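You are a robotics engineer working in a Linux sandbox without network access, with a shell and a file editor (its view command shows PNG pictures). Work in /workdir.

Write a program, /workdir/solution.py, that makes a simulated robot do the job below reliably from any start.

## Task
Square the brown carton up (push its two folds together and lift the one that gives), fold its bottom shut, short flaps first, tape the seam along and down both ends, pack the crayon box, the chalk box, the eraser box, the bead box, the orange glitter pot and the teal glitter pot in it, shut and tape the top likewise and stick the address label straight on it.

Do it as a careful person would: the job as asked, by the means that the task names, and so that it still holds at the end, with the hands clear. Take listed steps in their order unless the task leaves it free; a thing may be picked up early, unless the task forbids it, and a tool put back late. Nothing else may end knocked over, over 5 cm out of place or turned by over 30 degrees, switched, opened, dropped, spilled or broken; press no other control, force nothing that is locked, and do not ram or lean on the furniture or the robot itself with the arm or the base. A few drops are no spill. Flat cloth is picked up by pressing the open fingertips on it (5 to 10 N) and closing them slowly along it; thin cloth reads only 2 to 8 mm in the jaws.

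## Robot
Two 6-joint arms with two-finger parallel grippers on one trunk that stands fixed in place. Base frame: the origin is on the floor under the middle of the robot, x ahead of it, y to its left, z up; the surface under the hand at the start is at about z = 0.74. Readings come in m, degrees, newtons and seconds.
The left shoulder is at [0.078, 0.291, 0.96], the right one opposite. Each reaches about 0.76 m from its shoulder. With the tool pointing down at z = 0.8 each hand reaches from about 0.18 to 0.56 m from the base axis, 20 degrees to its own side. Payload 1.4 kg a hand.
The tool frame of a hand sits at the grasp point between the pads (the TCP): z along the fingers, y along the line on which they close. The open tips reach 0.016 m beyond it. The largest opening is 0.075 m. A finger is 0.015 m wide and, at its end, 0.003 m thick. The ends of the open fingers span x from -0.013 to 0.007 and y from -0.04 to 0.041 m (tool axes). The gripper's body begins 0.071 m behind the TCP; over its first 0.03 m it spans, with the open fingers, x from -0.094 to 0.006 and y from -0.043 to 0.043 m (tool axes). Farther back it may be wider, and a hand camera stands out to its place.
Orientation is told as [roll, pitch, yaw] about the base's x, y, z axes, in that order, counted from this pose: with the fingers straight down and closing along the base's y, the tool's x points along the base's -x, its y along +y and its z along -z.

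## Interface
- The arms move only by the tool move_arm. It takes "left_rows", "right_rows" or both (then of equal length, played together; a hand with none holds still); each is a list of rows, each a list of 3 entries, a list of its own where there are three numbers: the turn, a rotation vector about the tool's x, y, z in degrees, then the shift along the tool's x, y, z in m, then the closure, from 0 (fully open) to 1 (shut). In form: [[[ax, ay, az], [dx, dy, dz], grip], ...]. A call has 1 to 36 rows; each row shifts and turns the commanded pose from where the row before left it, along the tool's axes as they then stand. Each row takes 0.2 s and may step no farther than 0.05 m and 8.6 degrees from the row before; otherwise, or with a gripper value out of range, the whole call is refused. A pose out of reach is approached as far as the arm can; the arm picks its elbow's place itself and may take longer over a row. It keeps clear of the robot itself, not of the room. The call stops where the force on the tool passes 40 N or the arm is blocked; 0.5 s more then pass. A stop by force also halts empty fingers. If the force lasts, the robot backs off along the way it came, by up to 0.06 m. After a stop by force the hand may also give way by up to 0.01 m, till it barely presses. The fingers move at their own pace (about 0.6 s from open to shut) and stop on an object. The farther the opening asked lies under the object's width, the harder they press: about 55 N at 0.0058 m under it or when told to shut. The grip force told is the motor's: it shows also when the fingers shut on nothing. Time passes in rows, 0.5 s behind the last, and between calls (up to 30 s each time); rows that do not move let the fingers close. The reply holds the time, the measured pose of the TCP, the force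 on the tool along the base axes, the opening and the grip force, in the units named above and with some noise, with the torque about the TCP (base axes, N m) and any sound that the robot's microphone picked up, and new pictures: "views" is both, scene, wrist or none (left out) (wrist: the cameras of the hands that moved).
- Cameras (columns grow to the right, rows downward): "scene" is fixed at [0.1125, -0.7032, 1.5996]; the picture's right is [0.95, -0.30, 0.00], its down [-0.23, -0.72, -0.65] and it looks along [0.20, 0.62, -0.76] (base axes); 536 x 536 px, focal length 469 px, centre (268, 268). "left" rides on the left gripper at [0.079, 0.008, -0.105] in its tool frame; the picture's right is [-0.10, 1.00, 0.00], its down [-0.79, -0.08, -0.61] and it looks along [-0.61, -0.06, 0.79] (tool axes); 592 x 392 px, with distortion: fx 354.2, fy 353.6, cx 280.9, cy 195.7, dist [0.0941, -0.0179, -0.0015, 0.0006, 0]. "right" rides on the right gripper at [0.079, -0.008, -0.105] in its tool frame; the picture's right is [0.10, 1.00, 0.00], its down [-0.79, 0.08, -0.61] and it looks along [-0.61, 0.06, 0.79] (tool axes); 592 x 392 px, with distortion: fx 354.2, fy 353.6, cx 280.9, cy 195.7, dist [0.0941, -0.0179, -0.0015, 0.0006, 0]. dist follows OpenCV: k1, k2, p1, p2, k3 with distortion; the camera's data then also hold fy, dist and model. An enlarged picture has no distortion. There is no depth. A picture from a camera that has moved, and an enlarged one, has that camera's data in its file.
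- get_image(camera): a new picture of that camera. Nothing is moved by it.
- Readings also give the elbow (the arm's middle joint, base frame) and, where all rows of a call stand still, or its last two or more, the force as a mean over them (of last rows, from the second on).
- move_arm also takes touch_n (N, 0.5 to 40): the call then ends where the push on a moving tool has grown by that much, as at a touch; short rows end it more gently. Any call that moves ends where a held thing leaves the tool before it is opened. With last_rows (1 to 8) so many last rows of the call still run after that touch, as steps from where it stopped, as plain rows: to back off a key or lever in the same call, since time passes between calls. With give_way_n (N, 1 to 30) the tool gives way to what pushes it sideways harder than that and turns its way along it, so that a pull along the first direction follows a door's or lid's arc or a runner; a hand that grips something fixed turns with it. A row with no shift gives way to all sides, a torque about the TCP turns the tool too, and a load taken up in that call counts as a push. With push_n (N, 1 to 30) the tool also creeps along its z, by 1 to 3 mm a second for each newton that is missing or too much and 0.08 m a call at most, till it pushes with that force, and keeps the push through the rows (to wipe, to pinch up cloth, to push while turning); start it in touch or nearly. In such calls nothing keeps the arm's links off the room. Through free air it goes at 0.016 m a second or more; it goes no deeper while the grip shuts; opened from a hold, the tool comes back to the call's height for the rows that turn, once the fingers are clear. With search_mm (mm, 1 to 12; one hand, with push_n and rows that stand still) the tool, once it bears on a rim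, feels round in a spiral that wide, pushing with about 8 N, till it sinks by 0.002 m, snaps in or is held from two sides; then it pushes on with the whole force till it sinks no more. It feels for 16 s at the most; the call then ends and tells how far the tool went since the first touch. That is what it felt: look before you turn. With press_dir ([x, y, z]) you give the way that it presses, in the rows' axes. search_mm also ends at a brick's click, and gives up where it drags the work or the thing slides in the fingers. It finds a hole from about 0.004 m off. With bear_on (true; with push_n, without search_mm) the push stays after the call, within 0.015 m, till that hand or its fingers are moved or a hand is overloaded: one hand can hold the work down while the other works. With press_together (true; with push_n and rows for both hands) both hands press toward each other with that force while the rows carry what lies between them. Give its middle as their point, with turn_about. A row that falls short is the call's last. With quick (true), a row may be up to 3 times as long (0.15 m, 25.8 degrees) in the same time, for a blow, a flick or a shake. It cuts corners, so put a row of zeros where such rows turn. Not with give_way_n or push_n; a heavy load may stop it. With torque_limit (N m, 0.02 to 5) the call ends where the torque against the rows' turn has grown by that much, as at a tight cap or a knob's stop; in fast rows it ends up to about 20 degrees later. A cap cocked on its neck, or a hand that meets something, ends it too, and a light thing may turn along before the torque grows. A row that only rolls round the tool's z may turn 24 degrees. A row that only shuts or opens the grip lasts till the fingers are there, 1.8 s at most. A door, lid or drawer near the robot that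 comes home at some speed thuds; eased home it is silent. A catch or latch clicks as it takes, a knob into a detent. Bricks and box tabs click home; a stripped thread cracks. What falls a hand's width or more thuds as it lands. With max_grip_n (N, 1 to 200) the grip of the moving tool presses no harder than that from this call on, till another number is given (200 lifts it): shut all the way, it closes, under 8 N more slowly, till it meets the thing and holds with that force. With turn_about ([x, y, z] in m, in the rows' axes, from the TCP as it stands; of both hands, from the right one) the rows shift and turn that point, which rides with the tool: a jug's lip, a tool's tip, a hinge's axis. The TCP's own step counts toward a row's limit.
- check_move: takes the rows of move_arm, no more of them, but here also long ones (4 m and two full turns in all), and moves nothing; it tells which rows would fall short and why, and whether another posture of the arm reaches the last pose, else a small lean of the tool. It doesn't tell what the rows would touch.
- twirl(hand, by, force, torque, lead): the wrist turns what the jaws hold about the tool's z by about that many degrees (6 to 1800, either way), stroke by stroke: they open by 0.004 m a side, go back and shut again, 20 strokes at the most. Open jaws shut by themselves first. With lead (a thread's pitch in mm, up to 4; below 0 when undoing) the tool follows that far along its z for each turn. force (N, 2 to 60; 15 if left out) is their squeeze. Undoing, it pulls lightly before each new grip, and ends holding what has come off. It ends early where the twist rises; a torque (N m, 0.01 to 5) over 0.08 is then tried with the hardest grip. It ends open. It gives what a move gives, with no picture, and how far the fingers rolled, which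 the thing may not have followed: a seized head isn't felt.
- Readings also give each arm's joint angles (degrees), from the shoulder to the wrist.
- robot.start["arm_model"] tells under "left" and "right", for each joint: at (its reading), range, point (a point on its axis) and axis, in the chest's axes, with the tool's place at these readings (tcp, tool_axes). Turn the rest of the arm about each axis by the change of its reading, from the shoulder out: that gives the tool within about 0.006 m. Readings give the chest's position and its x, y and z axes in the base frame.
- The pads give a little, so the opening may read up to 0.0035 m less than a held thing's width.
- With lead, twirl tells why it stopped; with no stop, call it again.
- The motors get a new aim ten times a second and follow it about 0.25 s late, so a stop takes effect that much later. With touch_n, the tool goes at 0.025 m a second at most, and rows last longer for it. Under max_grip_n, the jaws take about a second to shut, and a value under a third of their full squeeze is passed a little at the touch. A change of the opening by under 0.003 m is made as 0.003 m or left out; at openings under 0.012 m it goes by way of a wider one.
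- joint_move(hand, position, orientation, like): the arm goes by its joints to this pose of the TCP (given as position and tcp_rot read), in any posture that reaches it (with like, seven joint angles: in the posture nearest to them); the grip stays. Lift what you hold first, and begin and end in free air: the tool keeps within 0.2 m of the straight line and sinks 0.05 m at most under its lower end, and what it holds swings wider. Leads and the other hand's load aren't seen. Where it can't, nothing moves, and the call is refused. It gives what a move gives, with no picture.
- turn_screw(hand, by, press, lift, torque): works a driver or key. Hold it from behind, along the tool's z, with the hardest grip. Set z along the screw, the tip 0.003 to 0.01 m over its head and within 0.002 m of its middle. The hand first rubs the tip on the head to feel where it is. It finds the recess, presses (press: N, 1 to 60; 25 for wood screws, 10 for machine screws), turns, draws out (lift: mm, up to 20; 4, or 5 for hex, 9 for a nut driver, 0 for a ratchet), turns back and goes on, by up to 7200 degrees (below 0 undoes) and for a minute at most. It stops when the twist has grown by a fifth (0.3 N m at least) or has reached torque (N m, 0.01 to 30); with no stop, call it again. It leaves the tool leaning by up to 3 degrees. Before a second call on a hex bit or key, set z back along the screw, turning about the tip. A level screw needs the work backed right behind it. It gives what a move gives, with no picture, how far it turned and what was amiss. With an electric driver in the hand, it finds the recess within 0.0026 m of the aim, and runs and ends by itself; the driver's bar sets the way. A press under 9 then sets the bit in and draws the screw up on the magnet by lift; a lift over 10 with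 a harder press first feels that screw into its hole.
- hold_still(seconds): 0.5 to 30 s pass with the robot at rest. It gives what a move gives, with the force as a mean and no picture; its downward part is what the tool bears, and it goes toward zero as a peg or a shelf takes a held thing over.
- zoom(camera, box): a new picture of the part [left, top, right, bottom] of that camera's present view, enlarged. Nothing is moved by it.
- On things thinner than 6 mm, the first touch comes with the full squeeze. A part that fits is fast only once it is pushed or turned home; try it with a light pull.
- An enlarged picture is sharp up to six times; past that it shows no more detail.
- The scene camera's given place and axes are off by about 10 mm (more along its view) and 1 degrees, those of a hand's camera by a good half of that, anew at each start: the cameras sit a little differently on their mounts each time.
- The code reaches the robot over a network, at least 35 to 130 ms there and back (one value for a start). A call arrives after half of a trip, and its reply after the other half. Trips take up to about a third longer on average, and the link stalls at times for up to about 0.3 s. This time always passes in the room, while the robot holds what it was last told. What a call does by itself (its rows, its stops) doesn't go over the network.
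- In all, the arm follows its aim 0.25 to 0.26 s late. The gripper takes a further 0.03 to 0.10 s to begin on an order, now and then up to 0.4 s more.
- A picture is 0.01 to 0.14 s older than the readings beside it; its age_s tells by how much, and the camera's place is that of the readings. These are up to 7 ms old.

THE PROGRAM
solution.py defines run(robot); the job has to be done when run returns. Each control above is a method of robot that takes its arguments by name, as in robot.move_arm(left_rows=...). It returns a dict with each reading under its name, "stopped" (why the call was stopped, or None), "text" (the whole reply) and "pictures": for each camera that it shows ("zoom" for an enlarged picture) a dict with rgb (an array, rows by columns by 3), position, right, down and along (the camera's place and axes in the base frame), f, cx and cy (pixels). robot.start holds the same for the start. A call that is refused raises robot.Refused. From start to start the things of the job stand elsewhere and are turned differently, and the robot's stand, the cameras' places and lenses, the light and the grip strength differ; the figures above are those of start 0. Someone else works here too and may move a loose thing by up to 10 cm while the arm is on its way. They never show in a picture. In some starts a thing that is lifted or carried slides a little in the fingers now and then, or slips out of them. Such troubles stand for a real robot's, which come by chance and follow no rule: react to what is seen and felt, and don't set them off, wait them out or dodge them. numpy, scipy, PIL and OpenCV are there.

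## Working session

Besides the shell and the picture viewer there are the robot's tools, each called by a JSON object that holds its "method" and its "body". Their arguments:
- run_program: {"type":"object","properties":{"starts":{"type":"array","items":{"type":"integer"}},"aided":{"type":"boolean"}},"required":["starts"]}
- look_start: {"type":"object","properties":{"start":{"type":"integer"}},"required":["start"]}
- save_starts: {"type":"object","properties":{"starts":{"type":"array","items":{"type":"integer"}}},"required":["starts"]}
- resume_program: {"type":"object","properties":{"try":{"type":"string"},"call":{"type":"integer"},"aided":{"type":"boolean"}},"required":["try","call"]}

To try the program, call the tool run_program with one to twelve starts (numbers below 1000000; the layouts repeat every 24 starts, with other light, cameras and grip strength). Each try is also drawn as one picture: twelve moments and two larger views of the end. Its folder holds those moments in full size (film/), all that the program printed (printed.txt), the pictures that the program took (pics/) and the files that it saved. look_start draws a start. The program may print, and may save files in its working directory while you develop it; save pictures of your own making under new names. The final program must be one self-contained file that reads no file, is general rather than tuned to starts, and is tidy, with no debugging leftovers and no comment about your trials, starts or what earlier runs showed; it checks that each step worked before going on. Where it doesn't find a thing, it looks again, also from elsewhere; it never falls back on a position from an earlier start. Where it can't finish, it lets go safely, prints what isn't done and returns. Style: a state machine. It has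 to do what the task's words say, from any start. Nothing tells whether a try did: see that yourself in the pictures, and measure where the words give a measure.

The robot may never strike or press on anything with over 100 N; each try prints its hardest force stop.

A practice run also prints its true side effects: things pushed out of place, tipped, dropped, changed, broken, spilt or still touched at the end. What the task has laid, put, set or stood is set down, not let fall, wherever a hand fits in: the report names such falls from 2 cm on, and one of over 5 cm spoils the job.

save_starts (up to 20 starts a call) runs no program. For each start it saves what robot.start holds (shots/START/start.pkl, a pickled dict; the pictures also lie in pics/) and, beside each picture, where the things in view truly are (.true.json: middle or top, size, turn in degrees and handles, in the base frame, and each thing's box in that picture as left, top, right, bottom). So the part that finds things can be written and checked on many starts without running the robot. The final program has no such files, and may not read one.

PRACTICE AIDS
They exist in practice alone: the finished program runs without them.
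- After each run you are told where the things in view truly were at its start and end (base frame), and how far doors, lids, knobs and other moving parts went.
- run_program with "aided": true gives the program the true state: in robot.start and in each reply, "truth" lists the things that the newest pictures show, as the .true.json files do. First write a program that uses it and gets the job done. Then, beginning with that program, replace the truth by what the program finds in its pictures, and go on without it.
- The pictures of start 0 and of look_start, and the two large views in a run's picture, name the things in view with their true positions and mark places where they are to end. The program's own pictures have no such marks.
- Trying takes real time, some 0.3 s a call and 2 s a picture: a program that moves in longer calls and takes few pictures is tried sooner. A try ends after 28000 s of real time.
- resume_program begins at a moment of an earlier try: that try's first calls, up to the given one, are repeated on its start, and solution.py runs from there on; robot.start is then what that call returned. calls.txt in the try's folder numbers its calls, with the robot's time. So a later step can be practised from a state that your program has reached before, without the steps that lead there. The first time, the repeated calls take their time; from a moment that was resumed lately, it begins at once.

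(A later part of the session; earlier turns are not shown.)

{"method": "run_program", "body": {"starts": [288,290,293,294,295,300,301,304,307,308,309,311]}}

```text
start 288: the program ran to its end; ended at 890 s after 370 calls; force stops 1, the hardest at 40 N; side effects: none; picture: runs/160_start288/film.png
truly, at the start (base frame, m): brown carton middle [0.328, -0.046, 0.742], turned 14.0 degrees; crayon box middle [0.272, 0.198, 0.75], turned -115.0 degrees; brown carton inside top [0.337, -0.084, 0.818], turned 14.0 degrees; chalk box middle [0.277, 0.436, 0.752], turned -82.0 degrees; eraser box middle [0.384, 0.414, 0.754], turned -60.0 degrees; bead box middle [0.553, 0.399, 0.755], turned 106.0 degrees; orange glitter pot middle [0.448, 0.275, 0.761], turned -117.0 degrees; teal glitter pot middle [0.443, 0.186, 0.761], turned -160.0 degrees; address label middle [0.406, -0.489, 0.815], turned -103.0 degrees; brown carton left wall middle [0.298, -0.053, 0.748], turned to 2.0 degrees (shut 90.0, open 0.0); brown carton left top flap middle [0.279, 0.024, 0.748], turned to 0.0 degrees (shut 90.0, open 0.0); brown carton front top flap middle [0.307, 0.036, 0.742], turned to 0.0 degrees (shut 90.0, open 0.0); brown carton left bottom flap middle [0.318, -0.13, 0.748], turned to 0.0 degrees (shut 90.0, open 0.0); brown carton front bottom flap middle [0.348, -0.127, 0.742], turned to 0.0 degrees (shut 90.0, open 0.0); brown carton back wall middle [0.473, -0.009, 0.751], turned to 178.0 degrees (shut 90.0, open 0.0); brown carton back top flap middle [0.452, 0.073, 0.751], turned to 0.0 degrees (shut 90.0, open 0.0)
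truly, at the end (base frame, m): brown carton middle [0.403, 0.086, 0.742], turned -93.0 degrees; crayon box middle [0.588, 0.256, 0.75], turned -35.0 degrees; brown carton inside top [0.363, 0.088, 0.818], turned -93.0 degrees; chalk box middle [0.277, 0.436, 0.752], turned -82.0 degrees; eraser box middle [0.384, 0.414, 0.754], turned -60.0 degrees; bead box middle [0.553, 0.399, 0.755], turned 106.0 degrees; orange glitter pot middle [0.452, 0.317, 0.761], turned -145.0 degrees; teal glitter pot middle [0.369, 0.297, 0.761], turned 170.0 degrees; address label middle [0.406, -0.489, 0.815], turned -103.0 degrees; red tape gun middle [0.235, -0.633, 0.769], turned 19.0 degrees; label feeder middle [0.431, -0.495, 0.777], turned -103.0 degrees
truly, parts that move: brown carton left wall turns from 90 (shut) to 0 (open) degrees: 2 at the start, 2 to 100.8 on the way, 39.8 at the end; brown carton left top flap turns from 90 (shut) to 0 (open) degrees: 0 at the start, 0 to 0.4 on the way, 0.4 at the end; brown carton front top flap turns from 90 (shut) to 0 (open) degrees: 0 at the start, -0.1 to 0 on the way, -0 at the end; brown carton left bottom flap turns from 90 (shut) to 0 (open) degrees: 0 at the start, 0 to 0.1 on the way, 0.1 at the end; brown carton front bottom flap turns from 90 (shut) to 0 (open) degrees: 0 at the start, 0 to 0 on the way, 0 at the end; brown carton back wall turns from 90 (shut) to 0 (open) degrees: 178 at the start, 79.2 to 178 on the way, 140.2 at the end; brown carton back top flap turns from 90 (shut) to 0 (open) degrees: 0 at the start, 0 to 0 on the way, 0 at the end; brown carton right top flap turns from 90 (shut) to 0 (open) degrees: -0 at the start, -0 to -0 on the way, -0 at the end
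square: stopped in row 20 (left hand): the force on the tool passed its limit at 40 N (the readings are from
stand_up: the left arm cannot reach
stand_up: the left arm cannot reach
stand_up: the left arm cannot reach
stand_up: the left arm cannot reach
stand_up: the left arm cannot reach
stand_up: the left arm cannot reach
stand_up: the left arm cannot reach
stand_up: the left arm cannot reach
stand_up: the left arm cannot reach
stand_up: the left arm cannot reach
stand_up: giving up
return_gun: the carton is not as expected
return_gun: the carton is not as expected
return_gun: the carton is not as expected
return_gun: the carton is not as expected
return_gun: the carton is not as expected
return_gun: giving up
Not done: square the carton up; fold the bottom shut and tape it; pack the crayon box; pack the chalk box; pack the eraser box; pack the bead box; pack the orange glitter pot; pack the teal glitter pot; fold the top shut and tape it; stick the label on; put the tape gun back

start 290: the program ran to its end; ended at 1790 s after 873 calls; force stops 0; side effects: none; picture: runs/160_start290/film.png
truly, at the start (base frame, m): brown carton middle [0.333, 0.212, 0.742], turned -61.0 degrees; crayon box middle [0.295, 0.417, 0.75], turned -59.0 degrees; brown carton inside top [0.299, 0.193, 0.818], turned -61.0 degrees; chalk box middle [0.506, 0.414, 0.752], turned 155.0 degrees; eraser box middle [0.546, 0.533, 0.754], turned 162.0 degrees; bead box middle [0.392, 0.407, 0.755], turned -84.0 degrees; orange glitter pot middle [0.451, 0.524, 0.761], turned 104.0 degrees; teal glitter pot middle [0.529, 0.222, 0.761], turned -93.0 degrees; address label middle [0.281, -0.347, 0.815], turned -81.0 degrees; brown carton back bottom flap middle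 [0.332, 0.04, 0.751], turned to 0.0 degrees (shut 90.0, open 0.0); brown carton back wall middle [0.405, 0.08, 0.751], turned to 178.0 degrees (shut 90.0, open 0.0); brown carton front bottom flap middle [0.26, 0.172, 0.742], turned to 0.0 degrees (shut 90.0, open 0.0); brown carton left bottom flap middle [0.249, 0.2, 0.748], turned to 0.0 degrees (shut 90.0, open 0.0); brown carton left wall middle [0.319, 0.238, 0.748], turned to 2.0 degrees (shut 90.0, open 0.0); red tape gun middle [0.42, -0.154, 0.769], turned 0.0 degrees; brown carton back top flap middle [0.479, 0.121, 0.751], turned to 0.0 degrees (shut 90.0, open 0.0)
truly, at the end (base frame, m): brown carton middle [0.468, -0.049, 0.787], turned 146.0 degrees; address label middle [0.488, -0.01, 0.835], turned -122.0 degrees; label feeder middle [0.306, -0.343, 0.777], turned -81.0 degrees
truly, parts that move: brown carton back bottom flap turns from 90 (shut) to 0 (open) degrees: 0 at the start, -5.2 to 90.3 on the way, 90 at the end; brown carton back wall turns from 90 (shut) to 0 (open) degrees: 178 at the start, 51 to 178 on the way, 91.4 at the end; brown carton front bottom flap turns from 90 (shut) to 0 (open) degrees: 0 at the start, -0.8 to 90.3 on the way, 90 at the end; brown carton left bottom flap turns from 90 (shut) to 0 (open) degrees: 0 at the start, -0.1 to 108.4 on the way, 89.7 at the end; brown carton left wall turns from 90 (shut) to 0 (open) degrees: 2 at the start, 2 to 129 on the way, 88.6 at the end; brown carton back top flap turns from 90 (shut) to 0 (open) degrees: 0 at the start, -0.5 to 90.3 on the way, 90.1 at the end; brown carton left top flap turns from 90 (shut) to 0 (open) degrees: 0 at the start, -3.4 to 109.2 on the way, 89.8 at the end; brown carton front top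 flap turns from 90 (shut) to 0 (open) degrees: 0 at the start, -0.1 to 90.3 on the way, 90.1 at the end
The carton is packed, taped and labelled.

start 293: the program ran to its end; ended at 1820 s after 878 calls; force stops 0; side effects: none; picture: runs/160_start293/film.png
truly, at the start (base frame, m): brown carton middle [0.463, 0.15, 0.742], turned -110.0 degrees; crayon box middle [0.489, 0.375, 0.75], turned 166.0 degrees; brown carton inside top [0.425, 0.164, 0.818], turned -110.0 degrees; chalk box middle [0.501, 0.574, 0.752], turned 168.0 degrees; eraser box middle [0.637, 0.462, 0.754], turned 22.0 degrees; bead box middle [0.387, 0.498, 0.755], turned 129.0 degrees; orange glitter pot middle [0.613, 0.331, 0.761], turned 131.0 degrees; teal glitter pot middle [0.723, 0.272, 0.761], turned 57.0 degrees; address label middle [0.466, -0.358, 0.815], turned -74.0 degrees; brown carton back bottom flap middle [0.333, 0.038, 0.751], turned to 0.0 degrees (shut 90.0, open 0.0); brown carton right bottom flap middle [0.326, 0.008, 0.744], turned to -0.0 degrees (shut 90.0, open 0.0); brown carton back wall middle [0.412, 0.009, 0.751], turned to 178.0 degrees (shut 90.0, open 0.0); brown carton front bottom flap middle [0.384, 0.179, 0.742], turned to 0.0 degrees (shut 90.0, open 0.0); brown carton left bottom flap middle [0.398, 0.206, 0.748], turned to 0.0 degrees (shut 90.0, open 0.0); brown carton back top flap middle [0.491, -0.019, 0.751], turned to 0.0 degrees (shut 90.0, open 0.0); brown carton left wall middle [0.473, 0.179, 0.748], turned to 2.0 degrees (shut 90.0, open 0.0)
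truly, at the end (base frame, m): brown carton middle [0.522, -0.048, 0.787], turned -166.0 degrees; address label middle [0.512, -0.008, 0.835], turned -77.0 degrees
truly, parts that move: brown carton back bottom flap turns from 90 (shut) to 0 (open) degrees: 0 at the start, -4.4 to 90.3 on the way, 90 at the end; brown carton right bottom flap turns from 90 (shut) to 0 (open) degrees: -0 at the start, -0.6 to 118.6 on the way, 89.7 at the end; brown carton back wall turns from 90 (shut) to 0 (open) degrees: 178 at the start, 51.9 to 178 on the way, 92.6 at the end; brown carton front bottom flap turns from 90 (shut) to 0 (open) degrees: 0 at the start, -1.5 to 90.3 on the way, 90 at the end; brown carton left bottom flap turns from 90 (shut) to 0 (open) degrees: 0 at the start, -0.2 to 103 on the way, 89.7 at the end; brown carton back top flap turns from 90 (shut) to 0 (open) degrees: 0 at the start, -0.2 to 90.3 on the way, 90.2 at the end; brown carton left wall turns from 90 (shut) to 0 (open) degrees: 2 at the start, 2 to 128.1 on the way, 87.4 at the end; brown carton left top flap turns from 90 (shut) to 0 (open) degrees: 0 at the start, -3.1 to 108 on the way, 89.9 at the end
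The carton is packed, taped and labelled.

start 294: the program ran to its end; ended at 1822 s after 910 calls; force stops 0; side effects: none; picture: runs/160_start294/film.png
truly, at the start (base frame, m): brown carton middle [0.4, 0.12, 0.742], turned -90.0 degrees; crayon box middle [0.315, 0.31, 0.75], turned -4.0 degrees; brown carton inside top [0.36, 0.12, 0.818], turned -90.0 degrees; chalk box middle [0.52, 0.449, 0.752], turned -116.0 degrees; eraser box middle [0.616, 0.301, 0.754], turned 153.0 degrees; bead box middle [0.433, 0.464, 0.755], turned 103.0 degrees; orange glitter pot middle [0.578, 0.014, 0.761], turned -41.0 degrees; teal glitter pot middle [0.522, 0.315, 0.761], turned 156.0 degrees; address label middle [0.375, -0.375, 0.815], turned -90.0 degrees; label feeder middle [0.401, -0.375, 0.777], turned -90.0 degrees; red tape gun middle [0.414, -0.236, 0.769], turned 2.0 degrees; brown carton left bottom flap middle [0.32, 0.15, 0.748], turned to 0.0 degrees (shut 90.0, open 0.0); brown carton left wall middle [0.4, 0.15, 0.748], turned to 2.0 degrees (shut 90.0, open 0.0); brown carton front bottom flap middle [0.316, 0.12, 0.742], turned to 0.0 degrees (shut 90.0, open 0.0); brown carton left top flap middle [0.48, 0.15, 0.748], turned to 0.0 degrees (shut 90.0, open 0.0); brown carton front top flap middle [0.484, 0.12, 0.742], turned to 0.0 degrees (shut 90.0, open 0.0)
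truly, at the end (base frame, m): brown carton middle [0.509, 0.014, 0.787], turned 162.0 degrees; brown carton inside top [0.533, 0.087, 0.748], turned 162.0 degrees; address label middle [0.527, 0.054, 0.835], turned -114.0 degrees; label feeder middle [0.401, -0.375, 0.777], turned -90.0 degrees
truly, parts that move: brown carton left bottom flap turns from 90 (shut) to 0 (open) degrees: 0 at the start, -0.2 to 100.1 on the way, 89.7 at the end; brown carton left wall turns from 90 (shut) to 0 (open) degrees: 2 at the start, 2 to 129.3 on the way, 88.9 at the end; brown carton front bottom flap turns from 90 (shut) to 0 (open) degrees: 0 at the start, -1.3 to 90.3 on the way, 90 at the end; brown carton left top flap turns from 90 (shut) to 0 (open) degrees: 0 at the start, -3 to 109.7 on the way, 89.8 at the end; brown carton front top flap turns from 90 (shut) to 0 (open) degrees: 0 at the start, -0.1 to 90.3 on the way, 90.1 at the end; brown carton right bottom flap turns from 90 (shut) to 0 (open) degrees: -0 at the start, -0.1 to 115.4 on the way, 89.8 at the end; brown carton right wall turns from 90 (shut) to 0 (open) degrees: 2 at the start, 2 to 129.3 on the way, 88.9 at the end; brown carton back bottom flap turns from 90 (shut) to 0 (open) degrees: 0 at the start, -7.1 to 90.3 on the way, 90 at the end
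pack: the eraser box has slipped
The carton is packed, taped and labelled.

start 295: the program ran to its end; ended at 1792 s after 932 calls; force stops 0; side effects: none; picture: runs/160_start295/film.png
truly, at the start (base frame, m): brown carton middle [0.514, 0.111, 0.742], turned -87.0 degrees; crayon box middle [0.58, 0.316, 0.75], turned 96.0 degrees; brown carton inside top [0.475, 0.109, 0.819], turned -87.0 degrees; chalk box middle [0.539, 0.462, 0.752], turned -57.0 degrees; eraser box middle [0.657, 0.217, 0.754], turned -85.0 degrees; bead box middle [0.454, 0.309, 0.755], turned 95.0 degrees; orange glitter pot middle [0.365, 0.376, 0.761], turned -142.0 degrees; teal glitter pot middle [0.731, 0.396, 0.761], turned 64.0 degrees; address label middle [0.458, -0.418, 0.815], turned -70.0 degrees; brown carton back bottom flap middle [0.439, -0.043, 0.751], turned to 0.0 degrees (shut 90.0, open 0.0); brown carton right bottom flap middle [0.445, -0.073, 0.744], turned to -0.0 degrees (shut 90.0, open 0.0); brown carton front bottom flap middle [0.431, 0.106, 0.742], turned to 0.0 degrees (shut 90.0, open 0.0); brown carton left bottom flap middle [0.433, 0.137, 0.748], turned to 0.0 degrees (shut 90.0, open 0.0); brown carton back wall middle [0.523, -0.039, 0.751], turned to 178.0 degrees (shut 90.0, open 0.0); red tape gun middle [0.484, -0.213, 0.769], turned 9.0 degrees; brown carton left wall middle [0.513, 0.141, 0.748], turned to 2.0 degrees (shut 90.0, open 0.0)
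truly, at the end (base frame, m): brown carton middle [0.525, -0.054, 0.787], turned -168.0 degrees; address label middle [0.516, -0.006, 0.835], turned -79.0 degrees; label feeder middle [0.482, -0.409, 0.777], turned -70.0 degrees
truly, parts that move: brown carton back bottom flap turns from 90 (shut) to 0 (open) degrees: 0 at the start, -8.5 to 90.3 on the way, 90 at the end; brown carton right bottom flap turns from 90 (shut) to 0 (open) degrees: -0 at the start, -1.8 to 113.2 on the way, 89.7 at the end; brown carton front bottom flap turns from 90 (shut) to 0 (open) degrees: 0 at the start, -1.4 to 90.3 on the way, 90 at the end; brown carton left bottom flap turns from 90 (shut) to 0 (open) degrees: 0 at the start, -0.4 to 107.4 on the way, 89.7 at the end; brown carton back wall turns from 90 (shut) to 0 (open) degrees: 178 at the start, 52.4 to 178 on the way, 92.6 at the end; brown carton left wall turns from 90 (shut) to 0 (open) degrees: 2 at the start, 2 to 127.6 on the way, 87.4 at the end; brown carton left top flap turns from 90 (shut) to 0 (open) degrees: 0 at the start, -3.2 to 110.5 on the way, 89.9 at the end; brown carton front top flap turns from 90 (shut) to 0 (open) degrees: 0 at the start, 0 to 90.3 on the way, 90.2 at the end
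The carton is packed, taped and labelled.

start 300: the program ran to its end; ended at 1788 s after 905 calls; force stops 0; side effects: none; picture: runs/160_start300/film.png
truly, at the start (base frame, m): brown carton middle [0.397, 0.204, 0.742], turned -90.0 degrees; crayon box middle [0.587, 0.189, 0.75], turned 38.0 degrees; brown carton inside top [0.357, 0.204, 0.818], turned -90.0 degrees; chalk box middle [0.353, 0.5, 0.752], turned 122.0 degrees; eraser box middle [0.683, 0.383, 0.754], turned 34.0 degrees; bead box middle [0.46, 0.548, 0.755], turned -141.0 degrees; orange glitter pot middle [0.454, 0.361, 0.761], turned 73.0 degrees; teal glitter pot middle [0.462, 0.461, 0.761], turned 142.0 degrees; address label middle [0.425, -0.325, 0.815], turned -90.0 degrees; brown carton back bottom flap middle [0.314, 0.054, 0.751], turned to 0.0 degrees (shut 90.0, open 0.0); brown carton back wall middle [0.398, 0.054, 0.751], turned to 178.0 degrees (shut 90.0, open 0.0); brown carton front bottom flap middle [0.313, 0.204, 0.742], turned to 0.0 degrees (shut 90.0, open 0.0); brown carton left bottom flap middle [0.317, 0.234, 0.748], turned to 0.0 degrees (shut 90.0, open 0.0); brown carton left wall middle [0.397, 0.234, 0.748], turned to 2.0 degrees (shut 90.0, open 0.0); brown carton back top flap middle [0.482, 0.055, 0.751], turned to 0.0 degrees (shut 90.0, open 0.0); brown carton left top flap middle [0.476, 0.235, 0.748], turned to 0.0 degrees (shut 90.0, open 0.0)
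truly, at the end (base frame, m): brown carton middle [0.48, -0.089, 0.787], turned 170.0 degrees; address label middle [0.485, -0.047, 0.835], turned -101.0 degrees
truly, parts that move: brown carton back bottom flap turns from 90 (shut) to 0 (open) degrees: 0 at the start, -5.7 to 90.3 on the way, 90 at the end; brown carton back wall turns from 90 (shut) to 0 (open) degrees: 178 at the start, 51.2 to 178 on the way, 91.5 at the end; brown carton front bottom flap turns from 90 (shut) to 0 (open) degrees: 0 at the start, -1.4 to 90.3 on the way, 90 at the end; brown carton left bottom flap turns from 90 (shut) to 0 (open) degrees: 0 at the start, -0.2 to 109.5 on the way, 89.7 at the end; brown carton left wall turns from 90 (shut) to 0 (open) degrees: 2 at the start, 2 to 128.8 on the way, 88.5 at the end; brown carton back top flap turns from 90 (shut) to 0 (open) degrees: 0 at the start, 0 to 90.3 on the way, 90.2 at the end; brown carton left top flap turns from 90 (shut) to 0 (open) degrees: 0 at the start, -3.6 to 110.5 on the way, 89.9 at the end; brown carton front top flap turns from 90 (shut) to 0 (open) degrees: 0 at the start, 0 to 90.3 on the way, 90.1 at the end
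The carton is packed, taped and labelled.

start 301: the program ran to its end; ended at 787 s after 428 calls; force stops 0; side effects: none; picture: runs/160_start301/film.png
truly, at the start (base frame, m): brown carton middle [0.331, 0.075, 0.742], turned -94.0 degrees; crayon box middle [0.349, 0.303, 0.75], turned 105.0 degrees; brown carton inside top [0.291, 0.078, 0.818], turned -94.0 degrees; chalk box middle [0.313, 0.417, 0.752], turned -86.0 degrees; eraser box middle [0.564, 0.011, 0.754], turned -62.0 degrees; bead box middle [0.547, 0.367, 0.755], turned 167.0 degrees; orange glitter pot middle [0.501, 0.132, 0.761], turned 25.0 degrees; teal glitter pot middle [0.561, 0.277, 0.761], turned 93.0 degrees; address label middle [0.401, -0.456, 0.815], turned -65.0 degrees; brown carton back bottom flap middle [0.236, -0.068, 0.751], turned to 0.0 degrees (shut 90.0, open 0.0); brown carton back wall middle [0.319, -0.074, 0.751], turned to 178.0 degrees (shut 90.0, open 0.0); brown carton back top flap middle [0.403, -0.081, 0.751], turned to 0.0 degrees (shut 90.0, open 0.0); brown carton front bottom flap middle [0.247, 0.082, 0.742], turned to 0.0 degrees (shut 90.0, open 0.0); brown carton left bottom flap middle [0.253, 0.111, 0.748], turned to 0.0 degrees (shut 90.0, open 0.0); brown carton left wall middle [0.333, 0.105, 0.748], turned to 2.0 degrees (shut 90.0, open 0.0); brown carton front top flap middle [0.414, 0.069, 0.742], turned to 0.0 degrees (shut 90.0, open 0.0)
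truly, at the end (base frame, m): brown carton middle [0.425, 0.075, 0.742], turned -88.0 degrees; crayon box middle [0.414, 0.342, 0.75], turned -144.0 degrees; brown carton inside top [0.386, 0.074, 0.818], turned -88.0 degrees; chalk box middle [0.313, 0.417, 0.752], turned -86.0 degrees; eraser box middle [0.598, 0.445, 0.754], turned 15.0 degrees; bead box middle [0.547, 0.367, 0.755], turned 167.0 degrees; orange glitter pot middle [0.289, 0.242, 0.761], turned -19.0 degrees; teal glitter pot middle [0.494, 0.418, 0.761], turned 18.0 degrees; address label middle [0.401, -0.456, 0.815], turned -65.0 degrees; red tape gun middle [0.26, -0.634, 0.769], turned 25.0 degrees; label feeder middle [0.425, -0.445, 0.777], turned -65.0 degrees
truly, parts that move: brown carton back bottom flap turns from 90 (shut) to 0 (open) degrees: 0 at the start, 0 to 0 on the way, 0 at the end; brown carton back wall turns from 90 (shut) to 0 (open) degrees: 178 at the start, 178 to 178 on the way, 178 at the end; brown carton back top flap turns from 90 (shut) to 0 (open) degrees: 0 at the start, 0 to 0 on the way, 0 at the end; brown carton front bottom flap turns from 90 (shut) to 0 (open) degrees: 0 at the start, 0 to 0 on the way, 0 at the end; brown carton left bottom flap turns from 90 (shut) to 0 (open) degrees: 0 at the start, 0 to 0 on the way, 0 at the end; brown carton left wall turns from 90 (shut) to 0 (open) degrees: 2 at the start, 2 to 2 on the way, 2 at the end; brown carton front top flap turns from 90 (shut) to 0 (open) degrees: 0 at the start, 0 to 0 on the way, 0 at the end; brown carton left top flap turns from 90 (shut) to 0 (open) degrees: 0 at the start, 0 to 0 on the way, 0 at the end
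place_flat: giving up
return_gun: 'NoneType' object has no attribute 'panels'
return_gun: 'NoneType' object has no attribute 'panels'
return_gun: 'NoneType' object has no attribute 'panels'
return_gun: 'NoneType' object has no attribute 'panels'
return_gun: 'NoneType' object has no attribute 'panels'
return_gun: giving up
Not done: square the carton up; fold the bottom shut and tape it; pack the crayon box; pack the chalk box; pack the eraser box; pack the bead box; pack the orange glitter pot; pack the teal glitter pot; fold the top shut and tape it; stick the label on; put the tape gun back

start 304: the program ran to its end; ended at 1756 s after 933 calls; force stops 0; side effects: none; picture: runs/160_start304/film.png
truly, at the start (base frame, m): brown carton middle [0.345, 0.017, 0.742], turned -96.0 degrees; crayon box middle [0.506, 0.321, 0.75], turned 95.0 degrees; brown carton inside top [0.305, 0.022, 0.818], turned -96.0 degrees; chalk box middle [0.357, 0.242, 0.752], turned 77.0 degrees; eraser box middle [0.561, 0.165, 0.754], turned -72.0 degrees; bead box middle [0.257, 0.306, 0.755], turned -120.0 degrees; orange glitter pot middle [0.463, 0.174, 0.761], turned -20.0 degrees; teal glitter pot middle [0.28, 0.187, 0.761], turned 75.0 degrees; address label middle [0.312, -0.519, 0.815], turned -82.0 degrees; brown carton back bottom flap middle [0.245, -0.122, 0.751], turned to 0.0 degrees (shut 90.0, open 0.0); brown carton back wall middle [0.328, -0.132, 0.751], turned to 178.0 degrees (shut 90.0, open 0.0); brown carton left bottom flap middle [0.268, 0.056, 0.748], turned to 0.0 degrees (shut 90.0, open 0.0); brown carton left wall middle [0.348, 0.047, 0.748], turned to 2.0 degrees (shut 90.0, open 0.0); brown carton front bottom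 flap middle [0.261, 0.027, 0.742], turned to 0.0 degrees (shut 90.0, open 0.0); brown carton left top flap middle [0.427, 0.039, 0.748], turned to 0.0 degrees (shut 90.0, open 0.0); brown carton back top flap middle [0.412, -0.141, 0.751], turned to 0.0 degrees (shut 90.0, open 0.0)
truly, at the end (base frame, m): brown carton middle [0.414, -0.132, 0.787], turned 148.0 degrees; address label middle [0.431, -0.092, 0.835], turned -124.0 degrees; label feeder middle [0.338, -0.515, 0.777], turned -82.0 degrees
truly, parts that move: brown carton back bottom flap turns from 90 (shut) to 0 (open) degrees: 0 at the start, -4.6 to 90.3 on the way, 90 at the end; brown carton back wall turns from 90 (shut) to 0 (open) degrees: 178 at the start, 50.4 to 178 on the way, 91.8 at the end; brown carton left bottom flap turns from 90 (shut) to 0 (open) degrees: 0 at the start, -0.2 to 103.7 on the way, 89.7 at the end; brown carton left wall turns from 90 (shut) to 0 (open) degrees: 2 at the start, 2 to 129.6 on the way, 88.2 at the end; brown carton front bottom flap turns from 90 (shut) to 0 (open) degrees: 0 at the start, -1.3 to 90.3 on the way, 90 at the end; brown carton left top flap turns from 90 (shut) to 0 (open) degrees: 0 at the start, -4 to 103.8 on the way, 89.9 at the end; brown carton back top flap turns from 90 (shut) to 0 (open) degrees: 0 at the start, -0.2 to 90.3 on the way, 90.2 at the end; brown carton front top flap turns from 90 (shut) to 0 (open) degrees: 0 at the start, -2.4 to 90.3 on the way, 90.2 at the end
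The carton is packed, taped and labelled.

start 307: the program ran to its end; ended at 1821 s after 923 calls; force stops 0; side effects: none; picture: runs/160_start307/film.png
truly, at the start (base frame, m): brown carton middle [0.299, 0.06, 0.742], turned -102.0 degrees; crayon box middle [0.571, 0.185, 0.75], turned -163.0 degrees; brown carton inside top [0.26, 0.068, 0.818], turned -102.0 degrees; chalk box middle [0.303, 0.452, 0.752], turned 83.0 degrees; eraser box middle [0.232, 0.358, 0.754], turned -86.0 degrees; bead box middle [0.559, 0.298, 0.755], turned -127.0 degrees; orange glitter pot middle [0.32, 0.214, 0.761], turned -156.0 degrees; teal glitter pot middle [0.424, 0.188, 0.761], turned -176.0 degrees; address label middle [0.435, -0.432, 0.815], turned -104.0 degrees; brown carton back wall middle [0.269, -0.087, 0.751], turned to 178.0 degrees (shut 90.0, open 0.0); brown carton back bottom flap middle [0.187, -0.07, 0.751], turned to 0.0 degrees (shut 90.0, open 0.0); brown carton left wall middle [0.305, 0.09, 0.748], turned to 2.0 degrees (shut 90.0, open 0.0); brown carton front bottom flap middle [0.217, 0.077, 0.742], turned to 0.0 degrees (shut 90.0, open 0.0); brown carton left bottom flap middle [0.227, 0.106, 0.748], turned to 0.0 degrees (shut 90.0, open 0.0); brown carton back top flap middle [0.351, -0.104, 0.751], turned to 0.0 degrees (shut 90.0, open 0.0); brown carton front top flap middle [0.381, 0.043, 0.742], turned to 0.0 degrees (shut 90.0, open 0.0)
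truly, at the end (base frame, m): brown carton middle [0.504, 0.02, 0.787], turned 179.0 degrees; brown carton inside top [0.506, 0.097, 0.748], turned 179.0 degrees; address label middle [0.502, 0.067, 0.835], turned -92.0 degrees; label feeder middle [0.46, -0.438, 0.777], turned -104.0 degrees
truly, parts that move: brown carton back wall turns from 90 (shut) to 0 (open) degrees: 178 at the start, 52.4 to 178 on the way, 92.6 at the end; brown carton back bottom flap turns from 90 (shut) to 0 (open) degrees: 0 at the start, -5.9 to 90.3 on the way, 90 at the end; brown carton left wall turns from 90 (shut) to 0 (open) degrees: 2 at the start, 2 to 127.6 on the way, 87.4 at the end; brown carton front bottom flap turns from 90 (shut) to 0 (open) degrees: 0 at the start, -1.6 to 90.3 on the way, 90 at the end; brown carton left bottom flap turns from 90 (shut) to 0 (open) degrees: 0 at the start, -0.2 to 103.7 on the way, 89.7 at the end; brown carton back top flap turns from 90 (shut) to 0 (open) degrees: 0 at the start, 0 to 90.3 on the way, 90.2 at the end; brown carton front top flap turns from 90 (shut) to 0 (open) degrees: 0 at the start, 0 to 90.3 on the way, 90.1 at the end; brown carton left top flap turns from 90 (shut) to 0 (open) degrees: 0 at the start, -3 to 98.4 on the way, 89.9 at the end
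The carton is packed, taped and labelled.

start 308: the program ran to its end; ended at 2143 s after 1030 calls; force stops 0; side effects: none; picture: runs/160_start308/film.png
truly, at the start (base frame, m): brown carton middle [0.449, 0.183, 0.742], turned -94.0 degrees; crayon box middle [0.656, 0.129, 0.75], turned -149.0 degrees; brown carton inside top [0.41, 0.186, 0.818], turned -94.0 degrees; chalk box middle [0.447, 0.497, 0.752], turned 168.0 degrees; eraser box middle [0.711, 0.475, 0.754], turned 12.0 degrees; bead box middle [0.717, 0.337, 0.755], turned -44.0 degrees; orange glitter pot middle [0.597, 0.428, 0.761], turned 89.0 degrees; teal glitter pot middle [0.428, 0.37, 0.761], turned -137.0 degrees; address label middle [0.55, -0.353, 0.815], turned -74.0 degrees; brown carton back bottom flap middle [0.355, 0.039, 0.751], turned to 0.0 degrees (shut 90.0, open 0.0); brown carton left bottom flap middle [0.372, 0.219, 0.748], turned to 0.0 degrees (shut 90.0, open 0.0); brown carton back wall middle [0.439, 0.033, 0.751], turned to 178.0 degrees (shut 90.0, open 0.0); brown carton front bottom flap middle [0.366, 0.189, 0.742], turned to 0.0 degrees (shut 90.0, open 0.0); brown carton left wall middle [0.451, 0.213, 0.748], turned to 2.0 degrees (shut 90.0, open 0.0); brown carton back top flap middle [0.522, 0.028, 0.751], turned to 0.0 degrees (shut 90.0, open 0.0); red tape gun middle [0.478, -0.164, 0.769], turned 2.0 degrees
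truly, at the end (base frame, m): brown carton middle [0.465, -0.045, 0.787], turned 153.0 degrees; address label middle [0.484, -0.001, 0.835], turned -117.0 degrees
truly, parts that move: brown carton back bottom flap turns from 90 (shut) to 0 (open) degrees: 0 at the start, -4 to 90.3 on the way, 90 at the end; brown carton left bottom flap turns from 90 (shut) to 0 (open) degrees: 0 at the start, 0 to 106.2 on the way, 89.7 at the end; brown carton back wall turns from 90 (shut) to 0 (open) degrees: 178 at the start, 51.4 to 178 on the way, 91.4 at the end; brown carton front bottom flap turns from 90 (shut) to 0 (open) degrees: 0 at the start, -1 to 90.3 on the way, 90 at the end; brown carton left wall turns from 90 (shut) to 0 (open) degrees: 2 at the start, 2 to 128.6 on the way, 88.6 at the end; brown carton back top flap turns from 90 (shut) to 0 (open) degrees: 0 at the start, -0.5 to 90.3 on the way, 90.2 at the end; brown carton left top flap turns from 90 (shut) to 0 (open) degrees: 0 at the start, -3.4 to 109.8 on the way, 89.9 at the end; brown carton front top flap turns from 90 (shut) to 0 (open) degrees: 0 at the start, 0 to 90.3 on the way, 90.2 at the end
turn: the carton cannot be slid
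tape: the right arm cannot reach
The carton is packed, taped and labelled.

start 309: the program ran to its end; ended at 2067 s after 1002 calls; force stops 0; side effects: none; picture: runs/160_start309/film.png
truly, at the start (base frame, m): brown carton middle [0.468, 0.076, 0.742], turned -69.0 degrees; crayon box middle [0.48, 0.329, 0.75], turned -127.0 degrees; brown carton inside top [0.431, 0.062, 0.818], turned -69.0 degrees; chalk box middle [0.35, 0.299, 0.752], turned 71.0 degrees; eraser box middle [0.38, 0.424, 0.754], turned -1.0 degrees; bead box middle [0.481, 0.427, 0.755], turned -170.0 degrees; orange glitter pot middle [0.632, 0.346, 0.761], turned 46.0 degrees; teal glitter pot middle [0.661, 0.439, 0.761], turned -41.0 degrees; address label middle [0.44, -0.421, 0.815], turned -94.0 degrees; brown carton front bottom flap middle [0.39, 0.046, 0.742], turned to 0.0 degrees (shut 90.0, open 0.0); brown carton left bottom flap middle [0.382, 0.075, 0.748], turned to 0.0 degrees (shut 90.0, open 0.0); brown carton back bottom flap middle [0.443, -0.094, 0.751], turned to 0.0 degrees (shut 90.0, open 0.0); brown carton left wall middle [0.457, 0.104, 0.748], turned to 2.0 degrees (shut 90.0, open 0.0); brown carton left top flap middle [0.532, 0.133, 0.748], turned to 0.0 degrees (shut 90.0, open 0.0); brown carton back wall middle [0.522, -0.064, 0.751], turned to 178.0 degrees (shut 90.0, open 0.0); brown carton front top flap middle [0.546, 0.106, 0.742], turned to 0.0 degrees (shut 90.0, open 0.0)
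truly, at the end (base frame, m): brown carton middle [0.487, -0.117, 0.787], turned 172.0 degrees; address label middle [0.491, -0.068, 0.835], turned -97.0 degrees; label feeder middle [0.466, -0.423, 0.777], turned -94.0 degrees
truly, parts that move: brown carton front bottom flap turns from 90 (shut) to 0 (open) degrees: 0 at the start, -0.9 to 90.3 on the way, 90 at the end; brown carton left bottom flap turns from 90 (shut) to 0 (open) degrees: 0 at the start, 0 to 107.5 on the way, 89.7 at the end; brown carton back bottom flap turns from 90 (shut) to 0 (open) degrees: 0 at the start, -6.8 to 90.3 on the way, 90 at the end; brown carton left wall turns from 90 (shut) to 0 (open) degrees: 2 at the start, 2 to 130.6 on the way, 89.1 at the end; brown carton left top flap turns from 90 (shut) to 0 (open) degrees: 0 at the start, -5.2 to 110.5 on the way, 89.8 at the end; brown carton back wall turns from 90 (shut) to 0 (open) degrees: 178 at the start, 49.4 to 178 on the way, 90.9 at the end; brown carton front top flap turns from 90 (shut) to 0 (open) degrees: 0 at the start, 0 to 90.1 on the way, 90 at the end; brown carton back top flap turns from 90 (shut) to 0 (open) degrees: 0 at the start, -0.2 to 90.3 on the way, 90.1 at the end
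fold: the right arm cannot reach
The carton is packed, taped and labelled.

start 311: the program ran to its end; ended at 1819 s after 916 calls; force stops 0; side effects: none; picture: runs/160_start311/film.png
truly, at the start (base frame, m): brown carton middle [0.396, 0.118, 0.742], turned -117.0 degrees; crayon box middle [0.343, 0.309, 0.75], turned -21.0 degrees; brown carton inside top [0.361, 0.137, 0.818], turned -117.0 degrees; chalk box middle [0.306, 0.458, 0.752], turned -102.0 degrees; eraser box middle [0.476, 0.301, 0.754], turned -12.0 degrees; bead box middle [0.549, 0.515, 0.755], turned -74.0 degrees; orange glitter pot middle [0.482, 0.408, 0.761], turned 38.0 degrees; teal glitter pot middle [0.68, 0.425, 0.761], turned -162.0 degrees; address label middle [0.438, -0.362, 0.815], turned -81.0 degrees; brown carton back bottom flap middle [0.253, 0.024, 0.751], turned to 0.0 degrees (shut 90.0, open 0.0); brown carton back wall middle [0.327, -0.015, 0.751], turned to 178.0 degrees (shut 90.0, open 0.0); brown carton front bottom flap middle [0.322, 0.157, 0.742], turned to 0.0 degrees (shut 90.0, open 0.0); brown carton back top flap middle [0.402, -0.053, 0.751], turned to 0.0 degrees (shut 90.0, open 0.0); brown carton left bottom flap middle [0.339, 0.182, 0.748], turned to 0.0 degrees (shut 90.0, open 0.0); brown carton left wall middle [0.41, 0.145, 0.748], turned to 2.0 degrees (shut 90.0, open 0.0); brown carton front top flap middle [0.471, 0.08, 0.742], turned to 0.0 degrees (shut 90.0, open 0.0)
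truly, at the end (base frame, m): brown carton middle [0.477, -0.079, 0.787], turned 172.0 degrees; address label middle [0.481, -0.033, 0.835], turned -97.0 degrees
truly, parts that move: brown carton back bottom flap turns from 90 (shut) to 0 (open) degrees: 0 at the start, -5.4 to 90.3 on the way, 90 at the end; brown carton back wall turns from 90 (shut) to 0 (open) degrees: 178 at the start, 51.5 to 178 on the way, 92.1 at the end; brown carton front bottom flap turns from 90 (shut) to 0 (open) degrees: 0 at the start, -1.5 to 90.3 on the way, 90 at the end; brown carton back top flap turns from 90 (shut) to 0 (open) degrees: 0 at the start, -0.4 to 90.3 on the way, 90.2 at the end; brown carton left bottom flap turns from 90 (shut) to 0 (open) degrees: 0 at the start, 0 to 104 on the way, 89.7 at the end; brown carton left wall turns from 90 (shut) to 0 (open) degrees: 2 at the start, 2 to 128.5 on the way, 87.9 at the end; brown carton front top flap turns from 90 (shut) to 0 (open) degrees: 0 at the start, 0 to 90.3 on the way, 90.1 at the end; brown carton left top flap turns from 90 (shut) to 0 (open) degrees: 0 at the start, -3 to 106.2 on the way, 89.9 at the end
The carton is packed, taped and labelled.
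```

```bash
cd /workdir; cp solution.py old/clean_160.py; R=runs/160_start301; awk '{print $3}' $R/calls.txt | sed -n '225,428p' | cut -c1 | tr -d '\n'; echo; ls $R/pics/*zoom.png | tail -22 | xargs -n1 basename | tr '\n' ' '; python3 dev/mont.py tmp/m.png 5 .5 $(ls $R/pics/*zoom.png | tail -15)
```

```text
ssssssssssssssssssssssssssssssssssssssssssssssssssssssssssssssssssssssssssssssssssssssssssssssssssssssssssssssssssssssssssssssssssssssssssssssssssssssssssssssssssssssssssssssssssssssssssssssssssssssssssss
140_zoom.png 145_zoom.png 169_zoom.png 175_zoom.png 199_zoom.png 204_zoom.png 227_zoom.png 232_zoom.png 255_zoom.png 276_zoom.png 292_zoom.png 305_zoom.png 322_zoom.png 338_zoom.png 352_zoom.png 367_zoom.png 382_zoom.png 395_zoom.png 409_zoom.png 426_zoom.png 440_zoom.png 454_zoom.png 
```

View /workdir/tmp/m.png

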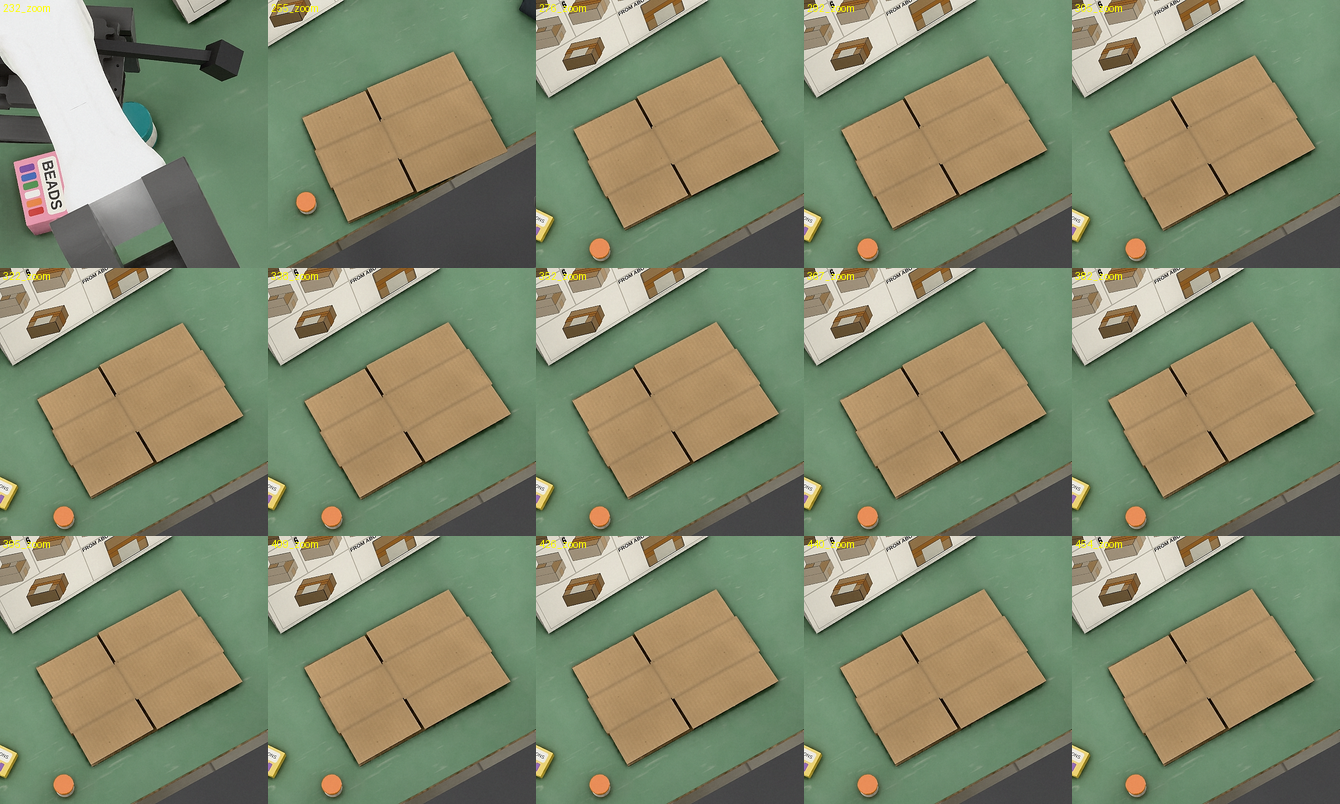

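```bash
cd /workdir && sed -n 88,243p src/g1_square.py; R=runs/160_start288; awk '{printf "%s:%s:%s ", $1,$2,substr($4,1,1)}' $R/calls.txt | cut -d' ' -f215-300;  python3 dev/mont.py tmp/m.png 4 .6 $(ls $R/pics/*zoom.png | awk -F/ '$4+0>225' | head -8)
```

```text
class Squaring:
    """The left fingertip backs the fold that stays; the right one pushes the other fold, lifts it and leads
    it over the top, well beyond square, because the board springs back.

    The layers part only if both folds are pushed just between them. So each hand slides in on the table,
    leaning so far, and with its jaws so wide, that the leading edge of a fingertip is at that height."""

    OPENING = ((28, 7), (36, 6), (46, 5), (60, 4), (75, 3), (90, 3), (105, 3), (115, 3), (126, 3))
    PITCHES = (-20, -10, 0, 10, 20, 30)

    def __init__(self, body, flat):
        self.body, self.flat, self.pitch, self.room = body, flat, {}, 99.0
        for hand, keys in (("left", lambda: [self.above("left"), *map(self.backing, (15, 75, 105, 126)), *self.retreat("left")]),
                           ("right", lambda: [self.above("right"), self.finger("right", .2, .003, 30),
                                              *map(self.leading, (25, 60, 90, 126)), *self.retreat("right")])):
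            ways = []
            for self.pitch[hand] in self.PITCHES:
                ways.append(keys())
            rooms = body.easiest(hand, ways, [body.things["card"], body.things["feeder"]], width=0)
            best = np.argmin(crowding(rooms[:, None], 14) + np.abs(self.PITCHES))
            self.pitch[hand], self.room = self.PITCHES[best], min(self.room, rooms[best])

    def finger(self, hand, x, z, lean):
        R, pitch = rot(Z, 90) @ rot(X, lean) @ DOWN, self.pitch[hand]
        return self.flat @ tip_at(vec(x, 0, z) - .007 * abs(sin(pitch)) * R[:, 2], R @ rot(Y, pitch))

    def above(self, hand, height=.05):
        return self.finger(hand, -.197, height, -35) if hand == "left" else self.finger(hand, .198, height, 30)

    @staticmethod
    def fold(corner):
        """Where the fold that stays is: once its wall is steep it is pushed along, to keep the other in reach."""
        return np.interp(corner, (70, 115), (-.18, -.125))

    def backing(self, corner):
        """The left hand leans so far that the wall has room to hang over it."""
        x, z, lean = (np.interp(corner, (15, 60, 90, 105, 126), column) for column in (
            (.004, .004, .004, .007, .011), (.003, .003, .012, .012, .01), (35, 40, 44, 49, 60)))
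        return self.finger("left", self.fold(corner) - x, z, -lean)

    def leading(self, corner):
        return self.finger("right", self.fold(corner) + LONG + SHORT * cos(corner) + .002 * sin(corner),
                           .002 + SHORT * sin(corner), np.interp(corner, (30, 60, 90, 135), (18, 25, 40, 35)))

    def retreat(self, hand):
        if hand == "left":
            return [self.finger("left", self.fold(126) - x, z, lean) for x, z, lean in ((.03, .03, -52), (.06, .08, -38))]
        return [self.leading(126).shifted(self.flat.R @ vec(x, 0, z)) for x, z in ((.01, .03), (.06, .075), (.16, .09))]

    def lying(self, corner, fold=-.125):
        middle = vec(fold + LONG / 2 + SHORT / 2 * cos(corner), 0, SKIN + SHORT / 2 * sin(corner))
        return Carton(self.flat @ Pose(middle, rot(X, 90)), corner, OPEN, OPEN)

    def reach(self, width):
        self.body.travel("left", self.above("left"), 1)
        self.body.travel("right", self.above("right"), closure(width))

    def pop(self, force):
        """Push the folds together and lift one; tell whether it gave, and else lay it down again."""
        body, along = self.body, self.flat.R[:, 0]
        left, right = (lambda *key, hand=hand: self.finger(hand, *key) for hand in HANDS)
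        body.move(self.above("left", .015), self.above("right", .017))
        body.settle("left", "right")
        body.move([(self.above("left", .001), -2 * Z), left(-.184, .001, -35), *[force * along - Z] * 2],
                  [(self.above("right", .0035), -2 * Z), (right(.188, .004, 30), -along - Z), *[-force * along - Z] * 2], speed=.03)
        flat_span = norm(body.left.tip - body.right.tip); arms("pressed %.1f" % (1000 * flat_span))
        for x, z, lean in ((.186, .03, 20), (.184, .041, 18), (.181, .052, 18), (.178, .063, 18)):
            body.move(right=(right(x, z, lean), -force * along), speed=.035); arms("lifted %.1f" % (1000 * norm(body.left.tip - body.right.tip)))
            if norm(body.left.tip - body.right.tip) < flat_span - .003:
                return True
        body.move([3 * along, (self.above("left", .015), FREE)],
                  [(right(.188, .008, 30), -3 * along), (self.above("right", .017), FREE)], speed=.05)
        return False

    def open(self):
        body, along = self.body, self.flat.R[:, 0]
        body.move([(self.backing(corner), force * along) for corner, force in self.OPENING],
                  [(self.leading(corner), 1, -force * along - 3 * Z * (corner > 70)) for corner, force in self.OPENING],
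                  speed=.07); dbg("at 126")
        body.move(FREE, [(pose, FREE) for pose in self.retreat("right")], speed=.1)
        body.move(left=self.retreat("left"), speed=.1)


def toppled(tube):
    """The open tube when it has fallen on one of its long walls."""
    half = SHORT / 2 * sin(tube.corner) + SKIN
    height = tube.pose.p[2] - TABLE
    return [Carton(tube.pose @ Pose(vec(0, side * (half + height), half - height), rot(X, 90)), corner, OPEN, OPEN)
            for side, corner in ((1, 180 - tube.corner), (-1, tube.corner))]


class StandingUp:
    """A hand pinches the open flap that lies on top, lifts the carton by it and stands it on its other end.

    The hand has to come from above. So its lower finger first tips the carton up until the flap is in line with
    the jaws (parts -1 to 0 of the way); only then do they shut."""

    PARTS = (.1, .2, .3, .4, .5, .6, .7, .8, .9, 1)

    def __init__(self, body, hand, side, lying, upright):
        self.body, self.hand, self.arm = body, hand, body.arms[hand]
        self.start, self.end = lying.hinge(side), upright.hinge(side)
        self.turn = wrap(heading(self.end.R[:, 1]) - heading(self.start.R[:, 1]))
        self.corners = self.start.local(corners_of(lying.hull))
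        self.pivot = vec(self.corners[:, 0].max(), 0, self.corners[:, 2].min())
        options = [(slope, lean, flip, skew, along) for slope in (15, 25, 35, 45) for lean in (-10, 0, 8, 15) for flip in (1, -1)
                   for skew in range(-60, 61, 15) for along in self.start.local(lying.pose.p)[1] + vec(-.02, .02)]
        rooms = np.minimum(
            body.easiest(hand, [[self.before(option), self.pose(-1, option)] for option in options], lying.flaps_up(side), width=WIDEST),
            body.easiest(hand, [[*(self.pose(part, option) for part in (0, .35, .6, .9, 1)), self.after(option)] for option in options],
                         body.surroundings, width=.02))
        best = np.argmin(crowding(rooms[:, None], 12) + [1.5 * slope + .1 * (lean - 3) ** 2 + .3 * abs(skew) for slope, lean, _, skew, _ in options])
        self.option, self.room = options[best], rooms[best]

    @staticmethod
    def depth(option):
        """How far the fingertips go over the flap's edge, which must stay clear of the palm."""
        return min(.054 * cos(option[3]), .048)

    def opening(self, part, option):
        return 0 if part > 0 else min(self.depth(option) * np.tan(np.radians(8 - part * (option[0] - 8))) + .02 - .015 * part, WIDEST)

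    def pose(self, part, option):
        slope, lean, flip, skew, along = option
        tipped = slope - 8
        pitch = np.interp(part, [-1, 0, .7, 1], [0, tipped, 85, 90])
        R = rot(Z, self.turn * np.interp(part, [.25, .9], [0, 1])) @ self.start.R @ rot(Y, -pitch)
        p = self.start @ (self.pivot - rot(Y, -min(pitch, tipped)) @ self.pivot)
        p += np.interp(part, [.1, .9], [0, 1]) * (self.end.p - p)
        p[2] = TABLE - (self.corners @ R[2]).min() + np.interp(part, [0, .1, .7, .9, 1], [0, .025, .033, .017, 0])
        bend = np.interp(part, [0, .1, 1], [0, 8, lean])
        edge = Pose(p, R @ rot(Y, -bend)) @ Pose(FLAP * Z, rot(Y, -np.interp(part, [-1, 0, .1], [slope, 8, 0])))
        above = max(self.opening(part, option) / 2 - SKIN, 0)
        return edge @ tip_at(vec(-above, along, -self.depth(option)), axes(sin(skew) * Y - cos(skew) * Z, y=flip * X))

    def before(self, option):
        return self.pose(-1, option).shifted(.055 * self.start.R[:, 2] + (.0005 * option[0] - .02) * Z)

    def after(self, option):
        return self.pose(1, option).shifted(.055 * Z)

    def move(self, way, **more):
        self.body.move(**{self.hand: way}, **more)

    def stand(self):
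        log("  stand", self.option, round(self.room))
        way = [(self.pose(part, self.option), closure(self.opening(part, self.option))) for part in (-1, -.75, -.5, -.25, 0)]
        self.body.approach(self.hand, self.before(self.option), way[0][1], 0)
        self.move([way[0][0].shifted(-.003 * Z), *way, 1, 1, 1], speed=.06); dbg("pinched")
        if not .001 < self.arm.width < .008:
            self.move([way[0][1]] * 3 + [(pose, way[0][1]) for pose, _ in way[::-1]] + [self.before(self.option)], speed=.05)
            raise Trouble("the flap is not between the jaws")
        self.move([self.pose(part, self.option) for part in self.PARTS], speed=.1, spin=30); dbg("stood")
        self.body.settle(self.hand, tries=1)
        self.move([closure(.04)] * 3)
        self.move(self.after(self.option), speed=.08)
215:323.4:m 216:323.4:z 217:323.6:z 218:323.6:z 219:323.7:z 220:323.8:z 221:324.2:z 222:329.7:m 223:334.4:m 224:334.5:z 225:335.6:m 226:336.5:m 227:337.6:m 228:338.6:m 229:342.2:m 230:343.6:m 231:344.6:m 232:349.3:m 233:350.0:m 234:350.8:m 235:353.1:m 236:354.6:m 237:355.3:j 238:358.9:m 239:359.6:j 240:363.9:m 241:363.9:z 242:378.9:m 243:379.7:m 244:379.7:z 245:400.1:m 246:400.9:m 247:401.0:z 248:419.9:m 249:420.7:m 250:420.8:z 251:443.5:m 252:444.3:m 253:444.4:z 254:466.7:m 255:467.4:m 256:467.5:z 257:483.9:m 258:484.6:m 259:484.7:z 260:500.9:m 261:501.7:m 262:501.8:z 263:520.3:m 264:521.1:m 265:521.2:z 266:539.0:m 267:539.8:m 268:539.9:z 269:556.0:m 270:556.8:m 271:556.8:z 272:564.7:m 273:565.8:h 274:565.8:g 275:571.7:m 276:579.3:m 277:580.4:h 278:580.4:g 279:584.0:m 280:589.1:z 281:597.0:m 282:598.1:h 283:598.2:g 284:604.0:m 285:611.9:m 286:612.9:h 287:613.0:g 288:617.0:m 289:623.0:m 290:623.8:m 291:623.9:z 292:631.9:m 293:633.0:h 294:633.0:g 295:638.8:m 296:646.1:m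 297:647.1:h 298:647.2:g 299:650.8:m 300:655.4:z
```

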